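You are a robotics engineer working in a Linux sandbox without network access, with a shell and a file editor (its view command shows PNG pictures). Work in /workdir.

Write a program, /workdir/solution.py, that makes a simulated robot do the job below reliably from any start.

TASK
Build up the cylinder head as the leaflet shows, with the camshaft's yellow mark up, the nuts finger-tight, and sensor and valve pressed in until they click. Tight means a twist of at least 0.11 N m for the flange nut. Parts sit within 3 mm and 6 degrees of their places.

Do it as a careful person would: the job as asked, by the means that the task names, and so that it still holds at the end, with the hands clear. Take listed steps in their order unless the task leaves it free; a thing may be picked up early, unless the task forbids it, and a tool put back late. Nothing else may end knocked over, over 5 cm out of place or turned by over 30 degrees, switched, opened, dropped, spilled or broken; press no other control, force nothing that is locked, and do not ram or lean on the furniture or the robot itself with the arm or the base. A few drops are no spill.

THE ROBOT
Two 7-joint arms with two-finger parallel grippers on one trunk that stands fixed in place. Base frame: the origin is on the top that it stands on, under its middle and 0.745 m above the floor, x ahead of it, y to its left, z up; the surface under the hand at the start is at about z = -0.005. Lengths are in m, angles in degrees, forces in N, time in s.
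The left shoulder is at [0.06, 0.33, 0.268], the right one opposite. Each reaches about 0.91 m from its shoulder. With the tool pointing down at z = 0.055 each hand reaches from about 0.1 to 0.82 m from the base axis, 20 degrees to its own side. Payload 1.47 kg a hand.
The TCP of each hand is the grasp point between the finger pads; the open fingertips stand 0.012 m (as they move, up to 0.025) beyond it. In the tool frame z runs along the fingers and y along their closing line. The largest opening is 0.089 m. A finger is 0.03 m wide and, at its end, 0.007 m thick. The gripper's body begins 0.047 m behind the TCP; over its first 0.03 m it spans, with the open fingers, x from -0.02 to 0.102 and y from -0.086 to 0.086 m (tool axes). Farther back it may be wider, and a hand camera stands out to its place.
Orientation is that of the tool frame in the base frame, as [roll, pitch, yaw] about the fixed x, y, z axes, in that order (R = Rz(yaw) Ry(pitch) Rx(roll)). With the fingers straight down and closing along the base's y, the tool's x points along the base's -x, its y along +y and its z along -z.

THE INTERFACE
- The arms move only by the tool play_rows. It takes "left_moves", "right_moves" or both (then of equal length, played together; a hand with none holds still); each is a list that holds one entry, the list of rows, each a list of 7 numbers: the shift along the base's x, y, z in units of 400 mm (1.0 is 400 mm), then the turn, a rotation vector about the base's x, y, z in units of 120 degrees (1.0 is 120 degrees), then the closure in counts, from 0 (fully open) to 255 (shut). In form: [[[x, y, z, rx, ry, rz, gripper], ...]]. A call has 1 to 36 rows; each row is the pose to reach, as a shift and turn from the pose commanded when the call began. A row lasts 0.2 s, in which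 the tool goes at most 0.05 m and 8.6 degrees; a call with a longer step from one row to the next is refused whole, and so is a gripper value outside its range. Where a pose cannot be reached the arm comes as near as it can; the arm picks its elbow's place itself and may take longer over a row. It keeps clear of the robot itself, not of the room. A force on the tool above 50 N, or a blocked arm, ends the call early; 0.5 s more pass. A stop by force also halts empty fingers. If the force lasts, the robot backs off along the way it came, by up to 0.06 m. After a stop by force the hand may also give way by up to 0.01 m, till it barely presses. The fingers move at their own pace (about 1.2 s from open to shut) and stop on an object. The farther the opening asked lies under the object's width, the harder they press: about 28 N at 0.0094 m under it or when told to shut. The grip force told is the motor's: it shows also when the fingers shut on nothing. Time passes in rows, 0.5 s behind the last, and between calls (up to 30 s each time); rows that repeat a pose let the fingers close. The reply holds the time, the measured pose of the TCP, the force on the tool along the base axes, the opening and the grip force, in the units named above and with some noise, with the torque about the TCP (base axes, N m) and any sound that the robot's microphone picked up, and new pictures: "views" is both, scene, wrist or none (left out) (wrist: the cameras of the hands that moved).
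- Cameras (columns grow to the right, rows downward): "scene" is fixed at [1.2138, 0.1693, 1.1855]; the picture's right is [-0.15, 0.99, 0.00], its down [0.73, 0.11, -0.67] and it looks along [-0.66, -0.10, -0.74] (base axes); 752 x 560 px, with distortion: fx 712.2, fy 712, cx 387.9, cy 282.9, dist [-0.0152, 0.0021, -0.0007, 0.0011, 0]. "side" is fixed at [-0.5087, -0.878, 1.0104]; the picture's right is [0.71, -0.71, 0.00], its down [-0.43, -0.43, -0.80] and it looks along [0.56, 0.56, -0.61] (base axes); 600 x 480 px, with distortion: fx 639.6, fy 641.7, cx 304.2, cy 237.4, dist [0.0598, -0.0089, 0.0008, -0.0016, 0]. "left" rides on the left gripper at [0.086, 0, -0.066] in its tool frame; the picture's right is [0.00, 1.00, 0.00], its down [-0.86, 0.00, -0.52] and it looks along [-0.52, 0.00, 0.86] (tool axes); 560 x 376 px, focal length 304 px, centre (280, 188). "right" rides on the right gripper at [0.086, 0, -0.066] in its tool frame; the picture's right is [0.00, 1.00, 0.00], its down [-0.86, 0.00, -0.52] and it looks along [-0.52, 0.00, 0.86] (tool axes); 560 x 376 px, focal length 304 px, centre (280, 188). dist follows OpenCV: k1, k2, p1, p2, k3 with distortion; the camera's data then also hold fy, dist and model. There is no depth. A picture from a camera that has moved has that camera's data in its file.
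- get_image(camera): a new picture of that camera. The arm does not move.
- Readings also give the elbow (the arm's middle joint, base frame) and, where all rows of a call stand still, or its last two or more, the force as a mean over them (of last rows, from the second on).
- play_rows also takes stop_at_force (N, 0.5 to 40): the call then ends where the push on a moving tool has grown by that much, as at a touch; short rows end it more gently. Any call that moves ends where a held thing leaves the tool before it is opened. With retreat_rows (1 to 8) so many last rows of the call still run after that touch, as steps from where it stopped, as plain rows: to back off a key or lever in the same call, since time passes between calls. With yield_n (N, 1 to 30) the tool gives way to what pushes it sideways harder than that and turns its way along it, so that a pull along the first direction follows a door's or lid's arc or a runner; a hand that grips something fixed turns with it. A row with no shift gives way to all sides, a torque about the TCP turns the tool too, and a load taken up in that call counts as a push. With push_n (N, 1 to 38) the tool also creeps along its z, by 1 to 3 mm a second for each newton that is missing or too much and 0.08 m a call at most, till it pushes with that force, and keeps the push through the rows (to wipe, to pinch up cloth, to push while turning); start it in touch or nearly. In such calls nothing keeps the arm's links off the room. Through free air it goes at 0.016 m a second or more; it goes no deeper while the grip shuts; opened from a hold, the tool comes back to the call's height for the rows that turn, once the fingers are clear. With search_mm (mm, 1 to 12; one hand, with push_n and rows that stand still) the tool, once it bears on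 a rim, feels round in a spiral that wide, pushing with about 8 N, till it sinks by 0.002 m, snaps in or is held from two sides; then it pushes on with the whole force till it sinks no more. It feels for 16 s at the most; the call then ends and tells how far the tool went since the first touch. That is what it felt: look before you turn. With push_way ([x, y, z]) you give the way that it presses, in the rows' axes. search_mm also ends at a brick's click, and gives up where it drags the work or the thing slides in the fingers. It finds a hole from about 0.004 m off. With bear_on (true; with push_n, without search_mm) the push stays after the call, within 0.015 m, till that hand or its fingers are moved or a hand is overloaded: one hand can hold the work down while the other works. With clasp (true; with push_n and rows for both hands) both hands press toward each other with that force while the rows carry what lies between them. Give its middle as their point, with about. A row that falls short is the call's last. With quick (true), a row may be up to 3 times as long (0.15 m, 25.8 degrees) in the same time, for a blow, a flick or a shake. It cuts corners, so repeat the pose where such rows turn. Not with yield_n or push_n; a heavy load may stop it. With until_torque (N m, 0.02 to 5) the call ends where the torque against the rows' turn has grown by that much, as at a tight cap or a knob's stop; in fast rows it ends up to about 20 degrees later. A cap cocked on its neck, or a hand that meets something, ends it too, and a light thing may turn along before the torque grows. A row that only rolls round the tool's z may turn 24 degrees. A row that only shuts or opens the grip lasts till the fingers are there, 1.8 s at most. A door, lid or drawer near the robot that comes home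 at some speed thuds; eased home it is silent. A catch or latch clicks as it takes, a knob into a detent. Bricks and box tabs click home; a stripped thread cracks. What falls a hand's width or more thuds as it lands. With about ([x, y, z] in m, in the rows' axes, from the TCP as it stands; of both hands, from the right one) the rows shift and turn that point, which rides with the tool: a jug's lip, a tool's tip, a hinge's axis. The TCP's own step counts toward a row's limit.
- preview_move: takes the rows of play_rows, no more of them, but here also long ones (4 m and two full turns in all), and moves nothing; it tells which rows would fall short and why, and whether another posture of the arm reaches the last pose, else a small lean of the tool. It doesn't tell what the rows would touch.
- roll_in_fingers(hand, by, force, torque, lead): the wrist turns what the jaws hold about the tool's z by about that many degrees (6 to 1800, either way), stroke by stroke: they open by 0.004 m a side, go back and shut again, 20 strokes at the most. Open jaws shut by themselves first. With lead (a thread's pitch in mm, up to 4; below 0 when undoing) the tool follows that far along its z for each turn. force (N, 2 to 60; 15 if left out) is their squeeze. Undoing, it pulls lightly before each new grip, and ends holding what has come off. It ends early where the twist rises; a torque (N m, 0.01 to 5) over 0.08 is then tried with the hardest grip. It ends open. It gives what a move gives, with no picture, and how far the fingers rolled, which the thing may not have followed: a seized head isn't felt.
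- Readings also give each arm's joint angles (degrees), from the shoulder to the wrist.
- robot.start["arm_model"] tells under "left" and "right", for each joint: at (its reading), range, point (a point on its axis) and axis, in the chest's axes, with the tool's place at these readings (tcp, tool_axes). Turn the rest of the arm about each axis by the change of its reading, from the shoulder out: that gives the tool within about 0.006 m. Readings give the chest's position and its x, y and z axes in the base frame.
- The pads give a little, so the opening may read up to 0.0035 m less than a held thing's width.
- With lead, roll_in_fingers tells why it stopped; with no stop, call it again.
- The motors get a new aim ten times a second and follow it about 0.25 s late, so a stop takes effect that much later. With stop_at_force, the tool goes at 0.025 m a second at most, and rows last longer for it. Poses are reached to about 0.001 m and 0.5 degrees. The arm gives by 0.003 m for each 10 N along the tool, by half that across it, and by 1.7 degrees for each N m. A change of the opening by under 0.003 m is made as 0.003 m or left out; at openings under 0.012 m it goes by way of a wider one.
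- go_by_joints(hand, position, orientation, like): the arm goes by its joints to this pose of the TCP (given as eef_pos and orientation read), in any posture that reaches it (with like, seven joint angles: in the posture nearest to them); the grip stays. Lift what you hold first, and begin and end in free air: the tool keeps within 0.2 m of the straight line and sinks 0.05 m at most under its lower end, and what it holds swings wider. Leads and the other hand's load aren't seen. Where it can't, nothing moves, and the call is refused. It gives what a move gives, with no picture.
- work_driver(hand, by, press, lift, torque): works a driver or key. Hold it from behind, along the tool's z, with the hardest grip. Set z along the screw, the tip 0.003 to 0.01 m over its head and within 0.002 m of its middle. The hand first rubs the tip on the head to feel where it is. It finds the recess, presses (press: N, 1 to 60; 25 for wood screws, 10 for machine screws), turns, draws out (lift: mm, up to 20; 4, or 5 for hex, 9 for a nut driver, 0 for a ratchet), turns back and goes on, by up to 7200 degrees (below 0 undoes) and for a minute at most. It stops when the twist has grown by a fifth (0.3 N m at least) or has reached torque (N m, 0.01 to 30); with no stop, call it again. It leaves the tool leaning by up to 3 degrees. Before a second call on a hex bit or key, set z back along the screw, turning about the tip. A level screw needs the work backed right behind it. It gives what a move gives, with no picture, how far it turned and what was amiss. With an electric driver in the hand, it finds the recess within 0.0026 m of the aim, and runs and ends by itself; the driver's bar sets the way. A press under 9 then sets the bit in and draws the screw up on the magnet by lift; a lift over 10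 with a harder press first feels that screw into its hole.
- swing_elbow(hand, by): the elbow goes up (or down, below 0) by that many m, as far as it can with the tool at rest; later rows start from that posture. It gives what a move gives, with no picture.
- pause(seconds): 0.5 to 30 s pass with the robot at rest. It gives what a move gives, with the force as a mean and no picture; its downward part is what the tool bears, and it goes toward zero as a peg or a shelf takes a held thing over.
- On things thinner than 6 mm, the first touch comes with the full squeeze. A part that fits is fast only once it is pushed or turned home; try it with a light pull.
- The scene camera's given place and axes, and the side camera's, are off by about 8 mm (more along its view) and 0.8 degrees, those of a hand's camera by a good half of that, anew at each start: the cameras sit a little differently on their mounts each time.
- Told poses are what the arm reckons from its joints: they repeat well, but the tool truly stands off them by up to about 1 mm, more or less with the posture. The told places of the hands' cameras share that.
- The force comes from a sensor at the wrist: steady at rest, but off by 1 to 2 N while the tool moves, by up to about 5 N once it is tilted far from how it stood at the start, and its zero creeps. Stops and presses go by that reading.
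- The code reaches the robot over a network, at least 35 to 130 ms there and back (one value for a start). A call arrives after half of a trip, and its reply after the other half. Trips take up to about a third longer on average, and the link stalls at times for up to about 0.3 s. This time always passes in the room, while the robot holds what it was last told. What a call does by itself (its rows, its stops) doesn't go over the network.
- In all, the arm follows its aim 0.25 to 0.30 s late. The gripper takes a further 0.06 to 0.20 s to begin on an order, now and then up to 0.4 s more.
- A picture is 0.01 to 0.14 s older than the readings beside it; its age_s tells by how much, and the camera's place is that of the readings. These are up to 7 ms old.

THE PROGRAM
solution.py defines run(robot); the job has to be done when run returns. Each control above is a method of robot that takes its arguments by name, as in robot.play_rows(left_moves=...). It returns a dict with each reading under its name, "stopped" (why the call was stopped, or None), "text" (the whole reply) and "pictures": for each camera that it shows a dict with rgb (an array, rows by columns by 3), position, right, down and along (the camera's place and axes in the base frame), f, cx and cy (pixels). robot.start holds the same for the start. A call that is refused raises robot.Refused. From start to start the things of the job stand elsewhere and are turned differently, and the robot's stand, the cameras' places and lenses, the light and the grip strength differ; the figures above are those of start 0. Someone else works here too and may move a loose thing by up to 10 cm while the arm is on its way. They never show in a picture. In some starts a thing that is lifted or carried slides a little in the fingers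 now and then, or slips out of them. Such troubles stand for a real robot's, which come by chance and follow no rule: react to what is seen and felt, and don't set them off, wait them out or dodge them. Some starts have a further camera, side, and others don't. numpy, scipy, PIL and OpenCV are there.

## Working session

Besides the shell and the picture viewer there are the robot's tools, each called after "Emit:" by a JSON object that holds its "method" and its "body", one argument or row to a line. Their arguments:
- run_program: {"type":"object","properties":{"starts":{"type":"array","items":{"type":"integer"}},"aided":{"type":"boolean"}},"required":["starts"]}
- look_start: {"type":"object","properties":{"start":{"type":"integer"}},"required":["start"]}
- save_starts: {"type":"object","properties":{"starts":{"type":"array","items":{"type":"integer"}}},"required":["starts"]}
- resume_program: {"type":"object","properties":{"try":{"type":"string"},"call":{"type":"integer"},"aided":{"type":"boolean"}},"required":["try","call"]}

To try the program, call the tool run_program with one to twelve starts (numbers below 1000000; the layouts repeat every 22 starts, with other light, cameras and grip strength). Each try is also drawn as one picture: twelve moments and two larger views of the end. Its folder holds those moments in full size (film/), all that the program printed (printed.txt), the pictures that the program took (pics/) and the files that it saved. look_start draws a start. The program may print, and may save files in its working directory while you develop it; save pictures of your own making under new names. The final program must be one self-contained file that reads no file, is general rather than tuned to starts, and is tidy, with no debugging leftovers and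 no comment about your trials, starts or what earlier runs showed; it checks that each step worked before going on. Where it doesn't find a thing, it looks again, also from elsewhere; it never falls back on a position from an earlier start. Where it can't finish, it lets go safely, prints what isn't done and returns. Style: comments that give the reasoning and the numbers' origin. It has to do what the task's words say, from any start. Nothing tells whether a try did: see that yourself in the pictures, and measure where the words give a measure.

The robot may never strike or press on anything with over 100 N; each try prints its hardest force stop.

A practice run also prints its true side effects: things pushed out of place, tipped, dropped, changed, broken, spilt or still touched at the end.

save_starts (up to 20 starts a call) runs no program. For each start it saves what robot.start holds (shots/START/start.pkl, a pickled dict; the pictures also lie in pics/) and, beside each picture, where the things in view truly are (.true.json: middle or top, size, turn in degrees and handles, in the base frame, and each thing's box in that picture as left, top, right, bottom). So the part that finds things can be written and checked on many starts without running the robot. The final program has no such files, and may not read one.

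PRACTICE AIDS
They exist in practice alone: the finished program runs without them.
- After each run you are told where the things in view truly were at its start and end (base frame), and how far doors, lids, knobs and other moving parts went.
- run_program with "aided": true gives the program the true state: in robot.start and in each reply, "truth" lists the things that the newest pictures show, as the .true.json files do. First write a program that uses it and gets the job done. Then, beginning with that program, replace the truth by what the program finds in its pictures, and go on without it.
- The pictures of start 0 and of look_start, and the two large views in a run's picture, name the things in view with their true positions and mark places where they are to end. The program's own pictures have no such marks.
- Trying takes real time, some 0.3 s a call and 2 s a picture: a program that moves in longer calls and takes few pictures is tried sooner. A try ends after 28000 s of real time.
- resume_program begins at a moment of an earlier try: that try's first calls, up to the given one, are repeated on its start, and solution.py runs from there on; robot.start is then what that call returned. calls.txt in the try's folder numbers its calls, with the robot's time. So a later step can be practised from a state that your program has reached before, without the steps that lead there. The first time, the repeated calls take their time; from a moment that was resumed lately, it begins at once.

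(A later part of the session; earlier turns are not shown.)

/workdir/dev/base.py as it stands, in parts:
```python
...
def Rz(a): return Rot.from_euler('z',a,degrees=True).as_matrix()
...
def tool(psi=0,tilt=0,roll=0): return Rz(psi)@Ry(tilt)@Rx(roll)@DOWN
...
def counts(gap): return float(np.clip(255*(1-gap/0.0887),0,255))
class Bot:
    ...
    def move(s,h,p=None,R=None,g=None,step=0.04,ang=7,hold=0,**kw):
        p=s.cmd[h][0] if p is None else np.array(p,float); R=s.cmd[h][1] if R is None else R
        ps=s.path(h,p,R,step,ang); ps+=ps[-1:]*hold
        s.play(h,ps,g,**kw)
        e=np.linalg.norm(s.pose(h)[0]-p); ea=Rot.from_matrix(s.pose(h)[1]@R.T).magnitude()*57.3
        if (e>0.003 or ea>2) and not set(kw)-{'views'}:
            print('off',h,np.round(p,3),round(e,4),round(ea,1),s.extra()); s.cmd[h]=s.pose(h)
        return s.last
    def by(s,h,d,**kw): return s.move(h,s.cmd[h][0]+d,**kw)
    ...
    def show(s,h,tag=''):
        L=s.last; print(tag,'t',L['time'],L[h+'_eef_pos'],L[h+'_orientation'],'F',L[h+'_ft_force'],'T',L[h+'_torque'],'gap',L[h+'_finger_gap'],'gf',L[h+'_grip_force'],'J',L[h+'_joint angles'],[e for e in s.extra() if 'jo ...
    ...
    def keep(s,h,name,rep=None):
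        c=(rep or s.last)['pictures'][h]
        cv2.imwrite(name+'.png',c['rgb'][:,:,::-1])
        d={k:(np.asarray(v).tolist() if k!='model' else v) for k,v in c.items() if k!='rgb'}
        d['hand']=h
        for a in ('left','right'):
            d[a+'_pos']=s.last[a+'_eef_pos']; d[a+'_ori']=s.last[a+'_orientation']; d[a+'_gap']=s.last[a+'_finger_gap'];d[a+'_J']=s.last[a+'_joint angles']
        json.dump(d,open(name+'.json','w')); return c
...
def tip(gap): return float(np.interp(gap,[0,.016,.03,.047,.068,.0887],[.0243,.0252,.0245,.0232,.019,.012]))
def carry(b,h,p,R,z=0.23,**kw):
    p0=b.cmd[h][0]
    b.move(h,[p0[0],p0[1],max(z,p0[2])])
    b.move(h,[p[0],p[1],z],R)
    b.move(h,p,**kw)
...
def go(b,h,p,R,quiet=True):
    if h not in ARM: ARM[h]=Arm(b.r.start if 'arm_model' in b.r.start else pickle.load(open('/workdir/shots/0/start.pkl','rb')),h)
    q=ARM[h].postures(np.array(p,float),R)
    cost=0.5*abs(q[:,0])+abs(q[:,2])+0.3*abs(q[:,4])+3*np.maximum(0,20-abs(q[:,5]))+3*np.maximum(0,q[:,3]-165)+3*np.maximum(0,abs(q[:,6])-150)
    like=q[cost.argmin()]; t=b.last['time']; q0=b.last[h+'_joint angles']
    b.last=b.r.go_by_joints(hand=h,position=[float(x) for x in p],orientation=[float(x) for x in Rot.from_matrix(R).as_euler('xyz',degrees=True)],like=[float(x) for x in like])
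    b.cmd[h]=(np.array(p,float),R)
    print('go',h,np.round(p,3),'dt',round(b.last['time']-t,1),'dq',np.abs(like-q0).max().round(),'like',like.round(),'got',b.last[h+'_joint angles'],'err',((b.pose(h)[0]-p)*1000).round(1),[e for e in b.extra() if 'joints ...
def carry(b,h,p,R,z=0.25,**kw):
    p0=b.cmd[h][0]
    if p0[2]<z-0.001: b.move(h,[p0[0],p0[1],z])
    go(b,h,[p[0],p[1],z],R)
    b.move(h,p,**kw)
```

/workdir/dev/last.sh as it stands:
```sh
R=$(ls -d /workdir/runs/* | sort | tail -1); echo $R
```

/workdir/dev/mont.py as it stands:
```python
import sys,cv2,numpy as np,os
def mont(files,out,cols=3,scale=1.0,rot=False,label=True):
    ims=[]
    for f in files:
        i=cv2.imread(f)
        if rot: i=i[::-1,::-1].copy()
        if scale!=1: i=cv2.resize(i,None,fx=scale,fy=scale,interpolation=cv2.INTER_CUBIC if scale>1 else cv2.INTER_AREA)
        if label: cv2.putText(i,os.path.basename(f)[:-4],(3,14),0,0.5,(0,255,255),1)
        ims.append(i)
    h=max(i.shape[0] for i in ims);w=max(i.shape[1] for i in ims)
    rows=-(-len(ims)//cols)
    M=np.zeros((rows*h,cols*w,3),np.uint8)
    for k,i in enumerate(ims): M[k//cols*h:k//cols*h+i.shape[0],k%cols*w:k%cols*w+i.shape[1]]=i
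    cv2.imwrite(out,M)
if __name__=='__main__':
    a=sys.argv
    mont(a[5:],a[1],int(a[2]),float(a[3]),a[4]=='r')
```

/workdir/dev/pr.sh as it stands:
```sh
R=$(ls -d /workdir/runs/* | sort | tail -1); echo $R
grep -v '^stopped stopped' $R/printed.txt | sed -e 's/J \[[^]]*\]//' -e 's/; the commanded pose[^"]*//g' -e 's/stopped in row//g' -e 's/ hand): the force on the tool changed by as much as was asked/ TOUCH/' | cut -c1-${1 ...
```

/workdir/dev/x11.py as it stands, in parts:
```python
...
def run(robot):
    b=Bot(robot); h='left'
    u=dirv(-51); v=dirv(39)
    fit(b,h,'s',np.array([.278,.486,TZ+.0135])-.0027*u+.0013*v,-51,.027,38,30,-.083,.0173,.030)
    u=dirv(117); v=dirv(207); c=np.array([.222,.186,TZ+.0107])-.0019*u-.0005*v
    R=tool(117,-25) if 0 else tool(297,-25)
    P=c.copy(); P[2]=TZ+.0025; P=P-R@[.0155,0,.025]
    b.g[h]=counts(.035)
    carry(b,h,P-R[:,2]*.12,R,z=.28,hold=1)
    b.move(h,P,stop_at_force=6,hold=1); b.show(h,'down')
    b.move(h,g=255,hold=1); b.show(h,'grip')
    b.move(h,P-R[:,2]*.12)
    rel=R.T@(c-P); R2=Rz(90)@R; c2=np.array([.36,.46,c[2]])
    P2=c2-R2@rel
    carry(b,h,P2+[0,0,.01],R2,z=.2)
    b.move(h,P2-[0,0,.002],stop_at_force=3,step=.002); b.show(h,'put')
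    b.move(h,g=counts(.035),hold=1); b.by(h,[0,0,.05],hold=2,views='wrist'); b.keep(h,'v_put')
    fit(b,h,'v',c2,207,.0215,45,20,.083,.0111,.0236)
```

Emit:
{"method": "resume_program", "body": {
  "try": "runs/014_start0",
  "call": 209,
  "aided": true
}}

```text
start 0: the program ran to its end; ended at 878 s after 52 calls; force stops 0; side effects: none; picture: runs/015_start0/film.png
truly, at the start (base frame, m): exhaust tappet middle [0.234, 0.34, 0.008], turned -69.0 degrees; inlet tappet middle [0.353, 0.438, 0.008], turned -10.0 degrees; inlet tappet middle [0.509, 0.204, 0.008], turned 87.0 degrees; exhaust tappet middle [0.29, 0.315, 0.008], turned 175.0 degrees; exhaust tappet middle [0.259, 0.554, 0.008], turned -17.0 degrees; inlet tappet middle [0.538, 0.354, 0.008], turned 62.0 degrees; inlet tappet middle [0.244, 0.266, 0.008], turned 120.0 degrees; exhaust tappet middle [0.243, 0.401, 0.008], turned -116.0 degrees; camshaft middle [0.108, 0.014, 0.034], turned -96.0 degrees; bearing cap middle [0.505, -0.094, 0.008], turned 160.0 degrees; bearing cap middle [0.176, -0.196, 0.008], turned 164.0 degrees; bearing cap middle [0.241, -0.265, 0.008], turned -153.0 degrees; flange nut middle [0.439, -0.03, 0.001], turned -34.0 degrees; flange nut middle [0.352, -0.484, 0.001], turned -48.0 degrees; flange nut middle [0.17, -0.403, 0.001], turned 45.0 degrees; flange nut middle [0.299, -0.314, 0.001], turned -20.0 degrees
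truly, at the end (base frame, m): exhaust tappet middle [0.313, 0.133, 0.106], turned -72.0 degrees; inlet tappet middle [0.303, -0.105, 0.106], turned -11.0 degrees; inlet tappet middle [0.305, -0.069, 0.106], turned 84.0 degrees; exhaust tappet middle [0.309, 0.026, 0.106], turned 172.0 degrees; exhaust tappet middle [0.301, -0.141, 0.106], turned -16.0 degrees; inlet tappet middle [0.346, 0.198, 0.009], turned -152.0 degrees; inlet tappet middle [0.312, 0.097, 0.106], turned 118.0 degrees; exhaust tappet middle [0.306, -0.034, 0.106], turned -123.0 degrees; camshaft middle [0.308, 0.005, 0.135], turned -93.0 degrees; bearing cap middle [0.314, 0.163, 0.149], turned 88.0 degrees; bearing cap middle [0.308, -0.003, 0.149], turned 87.0 degrees; bearing cap middle [0.301, -0.17, 0.149], turned -93.0 degrees; flange nut middle [0.439, -0.03, 0.001], turned -34.0 degrees; flange nut middle [0.276, -0.17, 0.168], turned -13.0 degrees; flange nut middle [0.17, -0.403, 0.001], turned 45.0 degrees; flange nut middle [0.324, -0.172, 0.168], turned 92.0 degrees
 [179.9, 24.9, 116.8] F [1.2, -0.1, 0.4] T [0.03, 0.17, -0.06] gap 0.0 gf 22.9 J [-7.0, -104.5, 9.7, 181.0, 33.0, 94.1, 113.4] []
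off left [0.202 0.227 0.135] 0.0529 0.0 ["left hand out of reach, approached as far as the arm can: row 1 (row 1: the arm would meet the robot's body; short by 0.027 m and 0.0 degrees)", "left joints allow a turn about the tool's z of: [90.0, 0.0]"]
go left [0.363 0.462 0.2  ] dt 6.0 dq 263.0 like [   1.  -49.  -26.  166.  -36.   39. -150.] got [2.2, -49.8, -27.8, 166.2, -38.0, 39.7, -148.6] err [-0.4 -0.5 -0.2] []
put t 814.6 [0.3631, 0.4611, 0.0247] [-179.8, 24.9, -153.0] F [1.2, 0.2, 0.4] T [-0.04, 0.16, 0.03] gap 0.0 gf 22.4 J [53.8, -29.4, -96.3, 161.5, -116.8, 22.0, -88.6] []
go left [0.368 0.464 0.28 ] dt 2.3 dq 107.0 like [ 130. -113.  -27.   83.  -35.  165.  -60.] got [91.1, -37.5, -96.6, 97.0, -15.8, 120.0, -148.6] err [ 0.2  0.4 -0.1] []
down t 827.9 [0.3678, 0.4636, 0.0264] [-179.7, -44.9, -153.1] F [1.5, 0.1, 0.2] T [0.03, 0.17, -0.08] gap 0.0381 gf 0.2 J [100.2, -57.1, -117.0, 111.6, -35.3, 92.1, -145.7] []
grip t 829.5 [0.3677, 0.4636, 0.0263] [-179.7, -44.9, -153.1] F [1.5, 0.0, 0.1] T [0.03, 0.18, -0.09] gap 0.0 gf 22.7 J [100.2, -57.1, -117.0, 111.6, -35.3, 92.1, -145.7] []
go left [0.249 0.074 0.28 ] dt 2.8 dq 96.0 like [ 85. -30.  -0. 144. -44.  83. -63.] got [81.9, -29.4, 1.8, 143.8, -43.0, 81.7, -63.6] err [ 0.3 -0.3 -0.5] []
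over t 838.0 [0.2493, 0.0742, 0.1527] [179.8, 44.9, -160.2] F [1.5, -0.5, 0.8] T [0.03, 0.22, 0.11] gap 0.0 gf 22.6 J [78.7, -16.9, 2.0, 154.4, -49.7, 64.0, -48.0] []
in (rim at 0.1489) t 856.5 [0.2436, 0.0733, 0.133] [179.3, 45.2, -160.3] F [-3.9, 2.7, 8.3] T [-0.01, 0.26, 0.05] gap 0.0 gf 22.6 J [77.7, -13.2, 3.8, 154.6, -50.5, 62.2, -44.5] ['the left tool went since the first touch: [-0.0047, -0.0004, -0.0048]']
go left [0.268 0.081 0.28 ] dt 1.7 dq 42.0 like [ 45. -30.   4. 136.   2.  74. -42.] got [44.4, -30.2, 4.7, 136.2, 2.4, 73.9, -42.2] err [ 0.5 -0.3  0.1] []
touch (home at 0.1705) t 868.8 [0.2685, 0.0806, 0.1702] [179.9, 0.0, -90.1] F [1.2, 0.3, 0.5] T [-0.04, 0.18, 0.0] gap 0.0 gf 22.4 J [44.3, -24.5, 5.6, 150.5, 3.0, 54.0, -42.5] []
pressed t 873.1 [0.2681, 0.0804, 0.1555] [179.9, 0.0, -90.1] F [1.2, 0.1, 0.4] T [-0.01, 0.17, 0.01] gap 0.0 gf 22.5 J [44.3, -23.0, 5.8, 152.0, 3.0, 51.0, -42.4] []
touch (home at 0.1705) t 876.3 [0.2683, 0.0805, 0.1669] [179.9, 0.0, -90.1] F [0.9, 0.4, 0.5] T [-0.06, 0.14, 0.0] gap 0.0 gf 22.6 J [44.1, -24.1, 5.8, 150.9, 3.1, 53.3, -42.5] []
```

```bash
cd /workdir; R=$(bash dev/last.sh); grep -v '^stopped stopped' $R/printed.txt | sed -e 's/; the commanded pose[^"]*//g' | cut -c1-400; python dev/mont.py v/a.png 4 0.85 n $R/s_{above,held,over,in,let,top,pressed,done}.png $R/v_{put,held,over,in,let,top,pressed,done}.png; tail -1 $R/calls.txt
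```

```text
go left [0.274 0.493 0.28 ] dt 6.2 dq 274.0 like [ -65.  -33.   -2.  143.   32.   90. -123.] got [-60.8, -33.1, -5.1, 142.8, 31.0, 88.8, -121.6] err [ 0.5 -0.1  0.2] []
down t 751.2 [0.2744, 0.4927, 0.0266] [179.8, -38.0, -50.9] F [1.8, 0.3, -0.1] T [-0.04, 0.21, -0.15] gap 0.0432 gf 0.0 J [-54.8, 2.2, -4.9, 157.9, 50.6, 48.4, -154.6] []
grip t 752.9 [0.2743, 0.4927, 0.0267] [179.8, -38.0, -50.9] F [1.8, 0.3, 0.2] T [-0.02, 0.24, -0.16] gap 0.0269 gf 28.6 J [-54.8, 2.1, -4.9, 157.9, 50.6, 48.4, -154.6] []
go left [ 0.245 -0.094  0.28 ] dt 3.5 dq 132.0 like [ 73.  12.  17. 103. -46.  97. -51.] got [71.2, 12.9, 19.6, 102.6, -46.9, 97.4, -50.7] err [-0.2 -0.4  0.2] []
off left [ 0.245 -0.094  0.155] 0.0555 0.3 ['left hand out of reach, approached as far as the arm can: row 3 (row 3: the arm would meet the other arm; short by 0.025 m and 0.0 degrees)', "left joints allow a turn about the tool's z of: [130.0, -220.0]"]
over t 761.0 [0.2454, -0.094, 0.2109] [179.8, 52.2, -150.0] F [1.6, 0.5, 0.6] T [-0.07, 0.19, 0.05] gap 0.0 gf 21.7 J [70.6, 17.3, 19.5, 107.8, -48.1, 91.0, -44.0] ['left hand out of reach, approached as far as the arm can: row 3 (row 3: the arm would meet the other arm; short by 0.025 m and 0.0 degrees)']
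in (rim at 0.1514) t 773.8 [0.2451, -0.094, 0.2073] [179.8, 52.1, -150.0] F [1.3, 0.4, 0.8] T [-0.07, 0.19, 0.06] gap 0.0 gf 22.0 J [70.6, 17.6, 19.5, 108.0, -48.2, 90.6, -43.6] ["left hand out of reach, approached as far as the arm can: row 1, 2 (row 1: the arm would meet the robot's body; short by 0.0 m and 0.0 degrees)"]
off left [ 0.225 -0.106  0.246] 0.037 0.2 ['left hand out of reach, approached as far as the arm can: row 1 (row 1: the arm would meet the other arm; short by 0.014 m and 0.0 degrees)', "left joints allow a turn about the tool's z of: [130.0, -220.0]"]
go left [ 0.26  -0.085  0.28 ] dt 1.8 dq 48.0 like [ 40.  -4.  24. 112.   2.  71. -27.] got [37.5, -3.4, 26.1, 111.8, 1.4, 71.4, -27.1] err [ 0.7 -0.4 -0.3] []
touch (home at 0.1831) t 783.7 [0.2605, -0.0855, 0.1833] [179.9, 0.0, -90.1] F [0.5, 0.1, -0.1] T [-0.02, 0.08, 0.0] gap 0.0 gf 22.6 J [37.8, 1.4, 26.5, 123.1, -0.6, 55.6, -25.4] []
pressed t 788.0 [0.261, -0.0854, 0.1682] [179.9, 0.0, -90.1] F [0.9, 0.1, 0.1] T [-0.01, 0.14, 0.0] gap 0.0 gf 23.1 J [37.9, 2.7, 26.6, 124.4, -1.4, 53.2, -24.9] []
touch (home at 0.1831) t 791.2 [0.2605, -0.0852, 0.1789] [179.8, 0.0, -90.1] F [1.0, -0.1, 0.2] T [0.02, 0.14, 0.01] gap 0.0 gf 22.5 J [37.7, 1.8, 26.7, 123.5, -0.8, 55.0, -25.3] []
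go left [0.202 0.227 0.28 ] dt 3.9 dq 153.0 like [  6. -89.  -0. 165.  21.  90. 126.] got [6.3, -88.5, 0.4, 164.7, 20.9, 89.7, 126.0] err [ 0.2 -0.7 -0.2] []
off left [0.202 0.227 0.135] 0.0523 0.2 ["left hand out of reach, approached as far as the arm can: row 3 (row 3: the arm would meet the robot's body; short by 0.017 m and 0.0 degrees)", "left joints allow a turn about the tool's z of: [90.0, 0.0]"]
down t 800.2 [0.2028, 0.2262, 0.1885] [179.9, 24.9, 116.8] F [1.1, 0.0, 0.5] T [0.02, 0.17, -0.06] gap 0.0347 gf 0.1 J [-7.0, -104.5, 9.7, 181.0, 33.0, 94.1, 113.4] ["left hand out of reach, approached as far as the arm can: row 1 (row 1: the arm would meet the robot's body; short by 0.034 m and 0.0 degrees)"]
off left [0.225 0.181 0.027] 0.1692 0.0 ["left joints allow a turn about the tool's z of: [90.0, 0.0]"]
grip t 801.9 [0.2028, 0.2262, 0.1884] [179.9, 24.9, 116.8] F [1.2, -0.1, 0.4] T [0.03, 0.17, -0.06] gap 0.0 gf 22.9 J [-7.0, -104.5, 9.7, 181.0, 33.0, 94.1, 113.4] []
off left [0.202 0.227 0.135] 0.0529 0.0 ["left hand out of reach, approached as far as the arm can: row 1 (row 1: the arm would meet the robot's body; short by 0.027 m and 0.0 degrees)", "left joints allow a turn about the tool's z of: [90.0, 0.0]"]
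go left [0.363 0.462 0.2  ] dt 6.0 dq 263.0 like [   1.  -49.  -26.  166.  -36.   39. -150.] got [2.2, -49.8, -27.8, 166.2, -38.0, 39.7, -148.6] err [-0.4 -0.5 -0.2] []
put t 814.6 [0.3631, 0.4611, 0.0247] [-179.8, 24.9, -153.0] F [1.2, 0.2, 0.4] T [-0.04, 0.16, 0.03] gap 0.0 gf 22.4 J [53.8, -29.4, -96.3, 161.5, -116.8, 22.0, -88.6] []
go left [0.368 0.464 0.28 ] dt 2.3 dq 107.0 like [ 130. -113.  -27.   83.  -35.  165.  -60.] got [91.1, -37.5, -96.6, 97.0, -15.8, 120.0, -148.6] err [ 0.2  0.4 -0.1] []
down t 827.9 [0.3678, 0.4636, 0.0264] [-179.7, -44.9, -153.1] F [1.5, 0.1, 0.2] T [0.03, 0.17, -0.08] gap 0.0381 gf 0.2 J [100.2, -57.1, -117.0, 111.6, -35.3, 92.1, -145.7] []
grip t 829.5 [0.3677, 0.4636, 0.0263] [-179.7, -44.9, -153.1] F [1.5, 0.0, 0.1] T [0.03, 0.18, -0.09] gap 0.0 gf 22.7 J [100.2, -57.1, -117.0, 111.6, -35.3, 92.1, -145.7] []
go left [0.249 0.074 0.28 ] dt 2.8 dq 96.0 like [ 85. -30.  -0. 144. -44.  83. -63.] got [81.9, -29.4, 1.8, 143.8, -43.0, 81.7, -63.6] err [ 0.3 -0.3 -0.5] []
over t 838.0 [0.2493, 0.0742, 0.1527] [179.8, 44.9, -160.2] F [1.5, -0.5, 0.8] T [0.03, 0.22, 0.11] gap 0.0 gf 22.6 J [78.7, -16.9, 2.0, 154.4, -49.7, 64.0, -48.0] []
in (rim at 0.1489) t 856.5 [0.2436, 0.0733, 0.133] [179.3, 45.2, -160.3] F [-3.9, 2.7, 8.3] T [-0.01, 0.26, 0.05] gap 0.0 gf 22.6 J [77.7, -13.2, 3.8, 154.6, -50.5, 62.2, -44.5] ['the left tool went since the first touch: [-0.0047, -0.0004, -0.0048]']
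go left [0.268 0.081 0.28 ] dt 1.7 dq 42.0 like [ 45. -30.   4. 136.   2.  74. -42.] got [44.4, -30.2, 4.7, 136.2, 2.4, 73.9, -42.2] err [ 0.5 -0.3  0.1] []
touch (home at 0.1705) t 868.8 [0.2685, 0.0806, 0.1702] [179.9, 0.0, -90.1] F [1.2, 0.3, 0.5] T [-0.04, 0.18, 0.0] gap 0.0 gf 22.4 J [44.3, -24.5, 5.6, 150.5, 3.0, 54.0, -42.5] []
pressed t 873.1 [0.2681, 0.0804, 0.1555] [179.9, 0.0, -90.1] F [1.2, 0.1, 0.4] T [-0.01, 0.17, 0.01] gap 0.0 gf 22.5 J [44.3, -23.0, 5.8, 152.0, 3.0, 51.0, -42.4] []
touch (home at 0.1705) t 876.3 [0.2683, 0.0805, 0.1669] [179.9, 0.0, -90.1] F [0.9, 0.4, 0.5] T [-0.06, 0.14, 0.0] gap 0.0 gf 22.6 J [44.1, -24.1, 5.8, 150.9, 3.1, 53.3, -42.5] []
261 877.8 s play_rows
```

View /workdir/v/a.png

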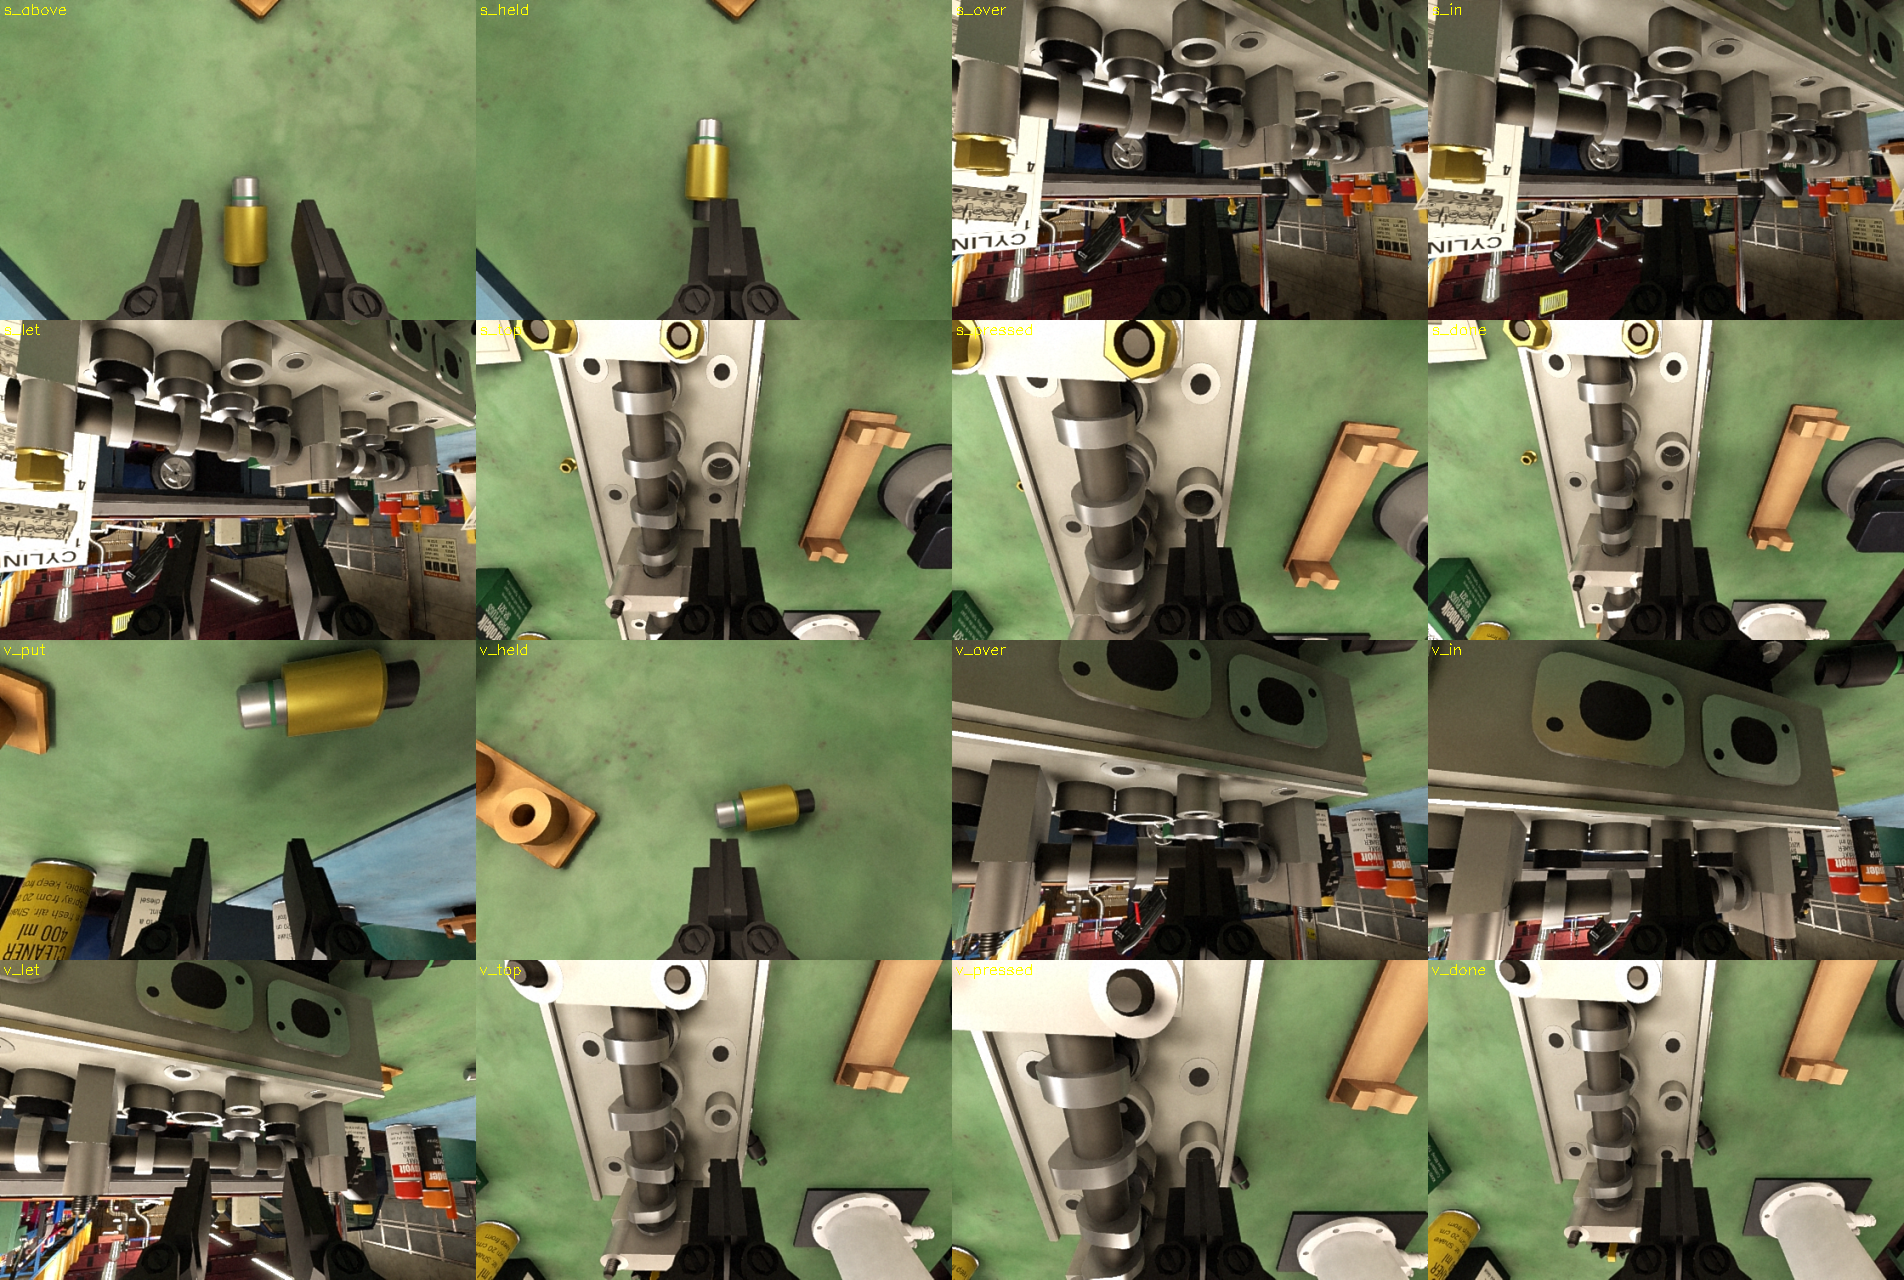

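```bash
cd /workdir && grep -n 'stopped' runs/015_start0/printed.txt | head -3 | cut -c1-300
cat > dev/x12.py <<'E'
def dirv(a): return np.array([np.cos(np.radians(a)),np.sin(np.radians(a)),0])
def run(robot):
    b=Bot(robot); h='left'
    u=dirv(-51); v=dirv(39); d=.027
    ctr=np.array([.278,.486,TZ+.0135])-.0027*u+.0013*v
    first=True
    for k,tilt in enumerate((38,38,0,20,38,30,45,38)):
        R=tool(129,tilt)
        corner=ctr-u*(0.002 if tilt>25 else .008 if tilt else .0155); corner[2]=TZ+0.0025
        P=corner-R@[-.0155,0,tip(d)]
        b.g[h]=counts(d+0.024)
        if first: carry(b,h,P+[0,0,.04],R,z=.28,hold=1)
        else: b.move(h,P+[0,0,.04],R,hold=3)
        first=False
        b.move(h,P,stop_at_force=6,hold=1)
        b.move(h,g=255,hold=3,views='wrist'); b.show(h,f'grip {tilt}'); b.keep(h,f'g{k}a')
        b.by(h,[0,0,.005],hold=2); b.show(h,'5mm')
        b.by(h,[0,0,.035],step=0.02,hold=2,views='wrist'); b.keep(h,f'g{k}b'); b.show(h,'40mm')
        b.last=robot.pause(seconds=3); b.show(h,'3s')
        if b.last[h+'_finger_gap']>.02: b.move(h,P,stop_at_force=4,hold=1)
        b.move(h,g=counts(d+.024),hold=1); b.move(h,P+[0,0,.04])
E
cat dev/base.py dev/x12.py > solution.py
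```

```text
4:stopped stopped in row 5 (left hand): the held thing left the tool; the commanded pose is now the measured one
```

Emit:
{"method": "resume_program", "body": {
  "try": "runs/014_start0",
  "call": 209,
  "aided": true
}}

```text
start 0: the program ran to its end; ended at 891 s after 73 calls; force stops 0; side effects: none; picture: runs/016_start0/film.png
truly, at the start (base frame, m): exhaust tappet middle [0.234, 0.34, 0.008], turned -69.0 degrees; inlet tappet middle [0.353, 0.438, 0.008], turned -10.0 degrees; inlet tappet middle [0.509, 0.204, 0.008], turned 87.0 degrees; exhaust tappet middle [0.29, 0.315, 0.008], turned 175.0 degrees; exhaust tappet middle [0.259, 0.554, 0.008], turned -17.0 degrees; inlet tappet middle [0.538, 0.354, 0.008], turned 62.0 degrees; inlet tappet middle [0.244, 0.266, 0.008], turned 120.0 degrees; exhaust tappet middle [0.243, 0.401, 0.008], turned -116.0 degrees; camshaft middle [0.108, 0.014, 0.034], turned -96.0 degrees; bearing cap middle [0.505, -0.094, 0.008], turned 160.0 degrees; bearing cap middle [0.176, -0.196, 0.008], turned 164.0 degrees; bearing cap middle [0.241, -0.265, 0.008], turned -153.0 degrees; flange nut middle [0.439, -0.03, 0.001], turned -34.0 degrees; flange nut middle [0.352, -0.484, 0.001], turned -48.0 degrees; flange nut middle [0.17, -0.403, 0.001], turned 45.0 degrees; flange nut middle [0.299, -0.314, 0.001], turned -20.0 degrees
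truly, at the end (base frame, m): exhaust tappet middle [0.313, 0.133, 0.106], turned -72.0 degrees; inlet tappet middle [0.303, -0.105, 0.106], turned -11.0 degrees; inlet tappet middle [0.305, -0.069, 0.106], turned 84.0 degrees; exhaust tappet middle [0.309, 0.026, 0.106], turned 172.0 degrees; exhaust tappet middle [0.301, -0.141, 0.106], turned -16.0 degrees; inlet tappet middle [0.346, 0.198, 0.009], turned -152.0 degrees; inlet tappet middle [0.312, 0.097, 0.106], turned 118.0 degrees; exhaust tappet middle [0.306, -0.034, 0.106], turned -123.0 degrees; camshaft middle [0.308, 0.005, 0.135], turned -93.0 degrees; bearing cap middle [0.314, 0.163, 0.149], turned 88.0 degrees; bearing cap middle [0.308, -0.003, 0.149], turned 87.0 degrees; bearing cap middle [0.301, -0.17, 0.149], turned -93.0 degrees; flange nut middle [0.439, -0.03, 0.001], turned -34.0 degrees; flange nut middle [0.276, -0.17, 0.168], turned -13.0 degrees; flange nut middle [0.17, -0.403, 0.001], turned 45.0 degrees; flange nut middle [0.324, -0.172, 0.168], turned 92.0 degrees
T [-0.03, 0.22, -0.16] gap 0.0269 gf 28.5 J [-53.0, -7.3, -8.2, 159.0, 43.6, 53.6, -146.5] []
3s t 832.1 [0.2747, 0.4926, 0.0665] [180.0, -37.9, -51.1] F [1.8, 0.3, -1.0] T [-0.02, 0.22, -0.15] gap 0.0269 gf 27.8 J [-53.0, -7.3, -8.2, 159.0, 43.6, 53.6, -146.5] []
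grip 30 t 843.6 [0.2765, 0.4892, 0.0268] [-179.7, -30.0, -51.2] F [1.4, 0.2, 0.6] T [-0.01, 0.23, -0.1] gap 0.0269 gf 28.3 J [-47.8, -3.1, -5.0, 161.9, 48.7, 39.9, -147.1] []
5mm t 844.9 [0.2772, 0.4892, 0.0312] [-179.7, -30.0, -51.2] F [1.8, 0.1, -1.0] T [-0.01, 0.25, -0.11] gap 0.0269 gf 27.7 J [-47.9, -4.2, -5.0, 162.0, 47.6, 40.5, -145.8] []
40mm t 846.4 [0.2765, 0.4891, 0.0667] [-179.7, -29.9, -51.2] F [1.6, 0.2, -0.9] T [0.0, 0.23, -0.11] gap 0.0269 gf 28.2 J [-49.4, -13.0, -5.5, 162.7, 39.8, 46.3, -137.8] []
3s t 850.0 [0.2765, 0.489, 0.0666] [-179.7, -29.9, -51.2] F [1.7, 0.2, -0.9] T [0.0, 0.23, -0.11] gap 0.0269 gf 27.4 J [-49.4, -13.0, -5.5, 162.7, 39.8, 46.3, -137.8] []
stopped stopped in row 2 (left hand): the force on the tool changed by as much as was asked; the commanded pose now lies on the row's line, as far along as the tool got
grip 45 t 861.7 [0.2717, 0.4954, 0.0258] [179.8, -45.1, -50.9] F [2.2, 0.4, 1.4] T [0.01, 0.29, -0.21] gap 0.0269 gf 27.9 J [-51.0, 7.8, -14.0, 154.1, 52.2, 56.6, -161.0] []
5mm t 863.0 [0.2716, 0.4954, 0.0305] [179.8, -45.1, -50.9] F [1.9, 0.1, -0.7] T [0.05, 0.25, -0.17] gap 0.0269 gf 27.8 J [-51.0, 6.6, -14.2, 154.3, 51.4, 56.9, -160.1] []
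40mm t 864.5 [0.2713, 0.4952, 0.0662] [179.8, -45.1, -50.9] F [2.1, 0.2, -1.1] T [0.01, 0.25, -0.19] gap 0.0269 gf 28.4 J [-51.3, -1.6, -15.3, 155.5, 45.7, 60.4, -153.1] []
3s t 868.1 [0.2714, 0.4953, 0.0662] [179.8, -45.1, -50.9] F [2.2, 0.2, -1.1] T [0.01, 0.25, -0.2] gap 0.0269 gf 27.7 J [-51.2, -1.6, -15.3, 155.5, 45.7, 60.4, -153.1] []
grip 38 t 879.7 [0.2737, 0.4927, 0.0264] [179.9, -38.1, -50.9] F [2.0, 0.6, 1.5] T [0.04, 0.29, -0.17] gap 0.0265 gf 27.7 J [-47.2, 2.2, -12.6, 157.9, 51.0, 48.6, -155.0] []
5mm t 881.0 [0.2741, 0.4928, 0.0313] [179.9, -38.1, -50.8] F [1.6, 0.4, -0.6] T [0.01, 0.24, -0.14] gap 0.0265 gf 28.1 J [-47.3, 1.0, -12.7, 158.1, 50.0, 49.1, -153.8] []
40mm t 882.5 [0.2744, 0.493, 0.0662] [179.9, -38.1, -50.8] F [2.0, 0.3, -0.7] T [0.03, 0.28, -0.17] gap 0.0265 gf 27.9 J [-48.0, -7.2, -13.4, 159.0, 43.1, 53.2, -146.1] []
3s t 886.1 [0.2744, 0.493, 0.0661] [179.9, -38.1, -50.8] F [2.1, 0.2, -0.6] T [0.03, 0.28, -0.17] gap 0.0265 gf 28.2 J [-48.0, -7.2, -13.4, 159.0, 43.1, 53.2, -146.1] []
```

```bash
cd /workdir; R=$(bash dev/last.sh); cat $R/printed.txt | sed -e 's/; the commanded pose[^"]*//g' -e 's/J \[[^]]*\]//' | cut -c1-250; python dev/mont.py v/a.png 4 0.85 n $R/g?[ab].png; tail -1 $R/calls.txt
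```

```text
go left [0.274 0.493 0.28 ] dt 6.2 dq 274.0 like [ -65.  -33.   -2.  143.   32.   90. -123.] got [-60.8, -33.1, -5.1, 142.8, 31.0, 88.8, -121.6] err [ 0.5 -0.1  0.2] []
grip 38 t 752.9 [0.274, 0.4921, 0.0263] [180.0, -38.0, -51.1] F [2.0, 0.5, 0.0] T [-0.06, 0.22, -0.16] gap 0.0269 gf 27.8  []
5mm t 754.2 [0.2749, 0.4934, 0.0313] [-179.9, -38.0, -51.1] F [1.3, 0.5, -1.5] T [-0.07, 0.14, -0.12] gap 0.0269 gf 27.9  []
40mm t 755.7 [0.2747, 0.4923, 0.0663] [180.0, -38.0, -51.1] F [1.6, 0.3, -1.9] T [-0.08, 0.16, -0.14] gap 0.0269 gf 28.0  []
3s t 759.4 [0.2747, 0.4923, 0.0663] [-179.9, -38.0, -51.2] F [1.6, 0.2, -1.8] T [-0.07, 0.17, -0.13] gap 0.0269 gf 28.6  []
grip 38 t 770.7 [0.2741, 0.4925, 0.0266] [-179.9, -38.0, -51.2] F [1.8, 0.0, 0.3] T [0.0, 0.16, -0.09] gap 0.0269 gf 27.8  []
5mm t 772.0 [0.275, 0.4923, 0.0316] [-180.0, -38.0, -51.2] F [1.3, 0.3, -1.2] T [-0.03, 0.16, -0.12] gap 0.0269 gf 28.6  []
40mm t 773.5 [0.2744, 0.4926, 0.0666] [-180.0, -38.0, -51.2] F [1.8, 0.4, -1.4] T [-0.05, 0.21, -0.15] gap 0.0269 gf 27.6  []
3s t 777.2 [0.2744, 0.4925, 0.0665] [-180.0, -38.0, -51.2] F [1.7, 0.4, -1.2] T [-0.04, 0.21, -0.15] gap 0.0269 gf 27.4  []
grip 0 t 789.3 [0.2778, 0.4886, 0.0224] [-179.9, -0.1, -51.0] F [1.6, 0.4, 0.3] T [-0.03, 0.17, 0.0] gap 0.0269 gf 28.1  []
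5mm t 790.6 [0.2777, 0.4882, 0.0268] [-179.9, -0.1, -51.0] F [0.8, -0.1, -1.1] T [0.01, 0.12, 0.0] gap 0.0269 gf 27.9  []
40mm t 792.1 [0.2776, 0.4887, 0.0626] [-179.9, -0.1, -51.0] F [1.0, -0.2, -1.2] T [0.03, 0.15, -0.01] gap 0.0269 gf 27.7  []
3s t 795.8 [0.2776, 0.4886, 0.0625] [-179.9, -0.1, -51.0] F [1.0, -0.3, -1.1] T [0.06, 0.15, -0.01] gap 0.0269 gf 27.7  []
grip 20 t 807.5 [0.2767, 0.4896, 0.026] [-179.9, -20.1, -51.1] F [1.0, -0.1, 0.6] T [-0.06, 0.16, -0.06] gap 0.0269 gf 28.1  []
5mm t 808.8 [0.2766, 0.4896, 0.0306] [-179.9, -20.0, -51.1] F [1.4, 0.2, -1.0] T [-0.02, 0.2, -0.06] gap 0.0269 gf 27.4  []
40mm t 810.3 [0.2758, 0.4895, 0.0657] [-179.9, -20.0, -51.1] F [1.4, 0.3, -1.2] T [-0.04, 0.19, -0.06] gap 0.0269 gf 28.1  []
3s t 813.9 [0.2758, 0.4895, 0.0656] [-179.9, -20.0, -51.1] F [1.3, 0.3, -1.0] T [-0.03, 0.19, -0.06] gap 0.0269 gf 27.7  []
grip 38 t 825.6 [0.2741, 0.4922, 0.0268] [180.0, -38.0, -51.1] F [1.6, 0.0, 1.1] T [0.01, 0.23, -0.13] gap 0.0269 gf 27.8  []
5mm t 826.9 [0.2751, 0.4922, 0.0316] [180.0, -38.0, -51.1] F [1.9, 0.5, -1.0] T [-0.04, 0.24, -0.17] gap 0.0269 gf 28.6  []
40mm t 828.4 [0.2746, 0.4927, 0.0666] [180.0, -37.9, -51.1] F [1.7, 0.5, -1.0] T [-0.03, 0.22, -0.16] gap 0.0269 gf 28.5  []
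3s t 832.1 [0.2747, 0.4926, 0.0665] [180.0, -37.9, -51.1] F [1.8, 0.3, -1.0] T [-0.02, 0.22, -0.15] gap 0.0269 gf 27.8  []
grip 30 t 843.6 [0.2765, 0.4892, 0.0268] [-179.7, -30.0, -51.2] F [1.4, 0.2, 0.6] T [-0.01, 0.23, -0.1] gap 0.0269 gf 28.3  []
5mm t 844.9 [0.2772, 0.4892, 0.0312] [-179.7, -30.0, -51.2] F [1.8, 0.1, -1.0] T [-0.01, 0.25, -0.11] gap 0.0269 gf 27.7  []
40mm t 846.4 [0.2765, 0.4891, 0.0667] [-179.7, -29.9, -51.2] F [1.6, 0.2, -0.9] T [0.0, 0.23, -0.11] gap 0.0269 gf 28.2  []
3s t 850.0 [0.2765, 0.489, 0.0666] [-179.7, -29.9, -51.2] F [1.7, 0.2, -0.9] T [0.0, 0.23, -0.11] gap 0.0269 gf 27.4  []
stopped stopped in row 2 (left hand): the force on the tool changed by as much as was asked
grip 45 t 861.7 [0.2717, 0.4954, 0.0258] [179.8, -45.1, -50.9] F [2.2, 0.4, 1.4] T [0.01, 0.29, -0.21] gap 0.0269 gf 27.9  []
5mm t 863.0 [0.2716, 0.4954, 0.0305] [179.8, -45.1, -50.9] F [1.9, 0.1, -0.7] T [0.05, 0.25, -0.17] gap 0.0269 gf 27.8  []
40mm t 864.5 [0.2713, 0.4952, 0.0662] [179.8, -45.1, -50.9] F [2.1, 0.2, -1.1] T [0.01, 0.25, -0.19] gap 0.0269 gf 28.4  []
3s t 868.1 [0.2714, 0.4953, 0.0662] [179.8, -45.1, -50.9] F [2.2, 0.2, -1.1] T [0.01, 0.25, -0.2] gap 0.0269 gf 27.7  []
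grip 38 t 879.7 [0.2737, 0.4927, 0.0264] [179.9, -38.1, -50.9] F [2.0, 0.6, 1.5] T [0.04, 0.29, -0.17] gap 0.0265 gf 27.7  []
5mm t 881.0 [0.2741, 0.4928, 0.0313] [179.9, -38.1, -50.8] F [1.6, 0.4, -0.6] T [0.01, 0.24, -0.14] gap 0.0265 gf 28.1  []
40mm t 882.5 [0.2744, 0.493, 0.0662] [179.9, -38.1, -50.8] F [2.0, 0.3, -0.7] T [0.03, 0.28, -0.17] gap 0.0265 gf 27.9  []
3s t 886.1 [0.2744, 0.493, 0.0661] [179.9, -38.1, -50.8] F [2.1, 0.2, -0.6] T [0.03, 0.28, -0.17] gap 0.0265 gf 28.2  []
282 891.4 s play_rows
```

View /workdir/v/a.png

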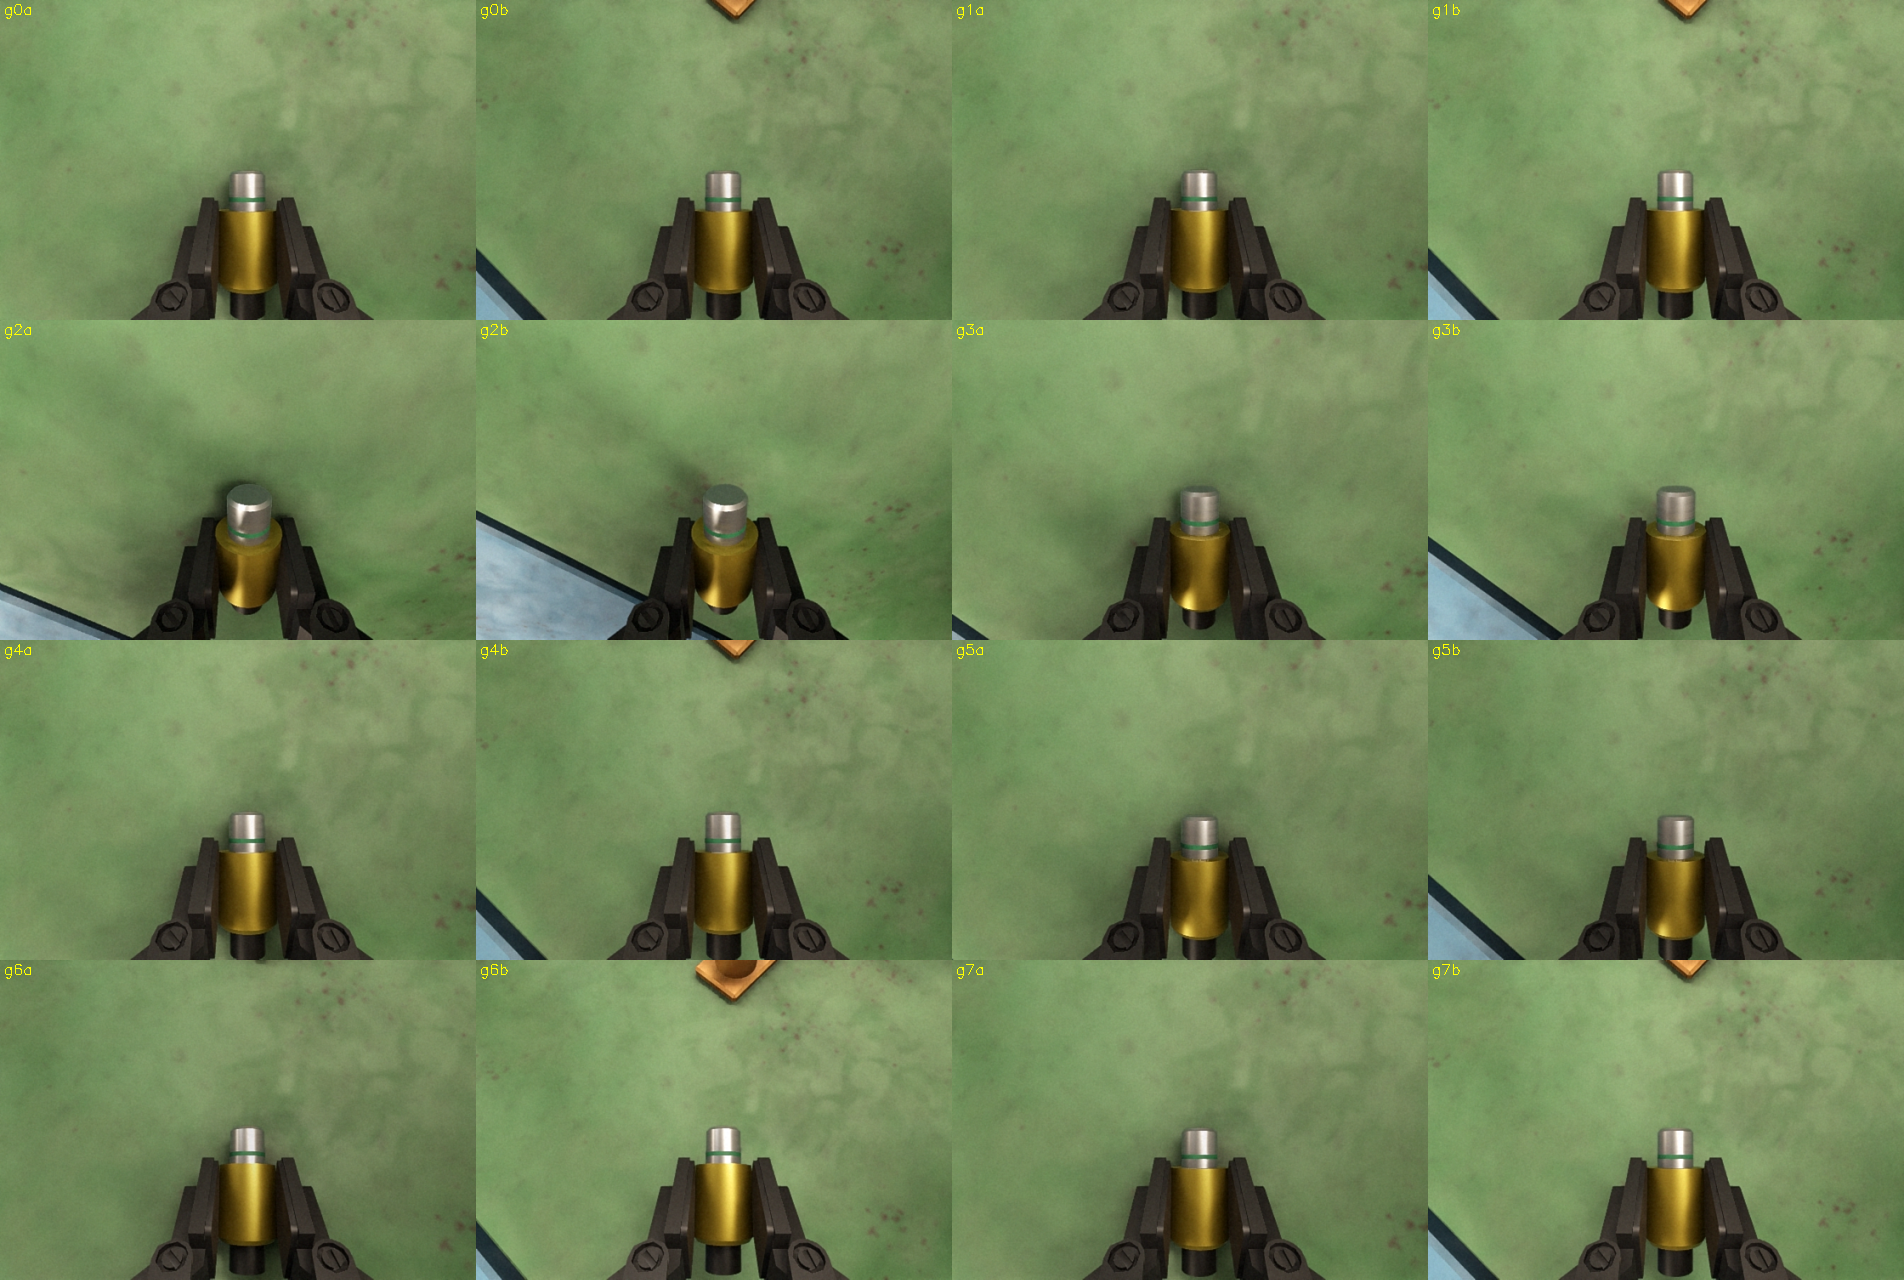

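```bash
cd /workdir
python - <<'E'
s=open('/workdir/dev/x11.py').read()
s=s.replace("    u=dirv(-51); v=dirv(39)\n","    go(b,'right',[0.15,-0.62,0.33],tool(30))\n    u=dirv(-51); v=dirv(39)\n").replace("-51,.027,38,30,","-51,.027,45,0,")
s=s.replace("R=tool(117,-25) if 0 else tool(297,-25)","R=tool(297,-6)").replace("carry(b,h,P-R[:,2]*.12,R,z=.28,hold=1)","carry(b,h,P-R[:,2]*.12,R,z=.24,hold=1)")
s=s.replace("R2=Rz(90)@R","R2=Rz(150)@R").replace("c2,207,.0215,45,20","c2,267,.0215,45,20")
open('/workdir/dev/x11.py','w').write(s)
E
cat dev/base.py dev/x11.py > solution.py
```

```text
(no output)
```

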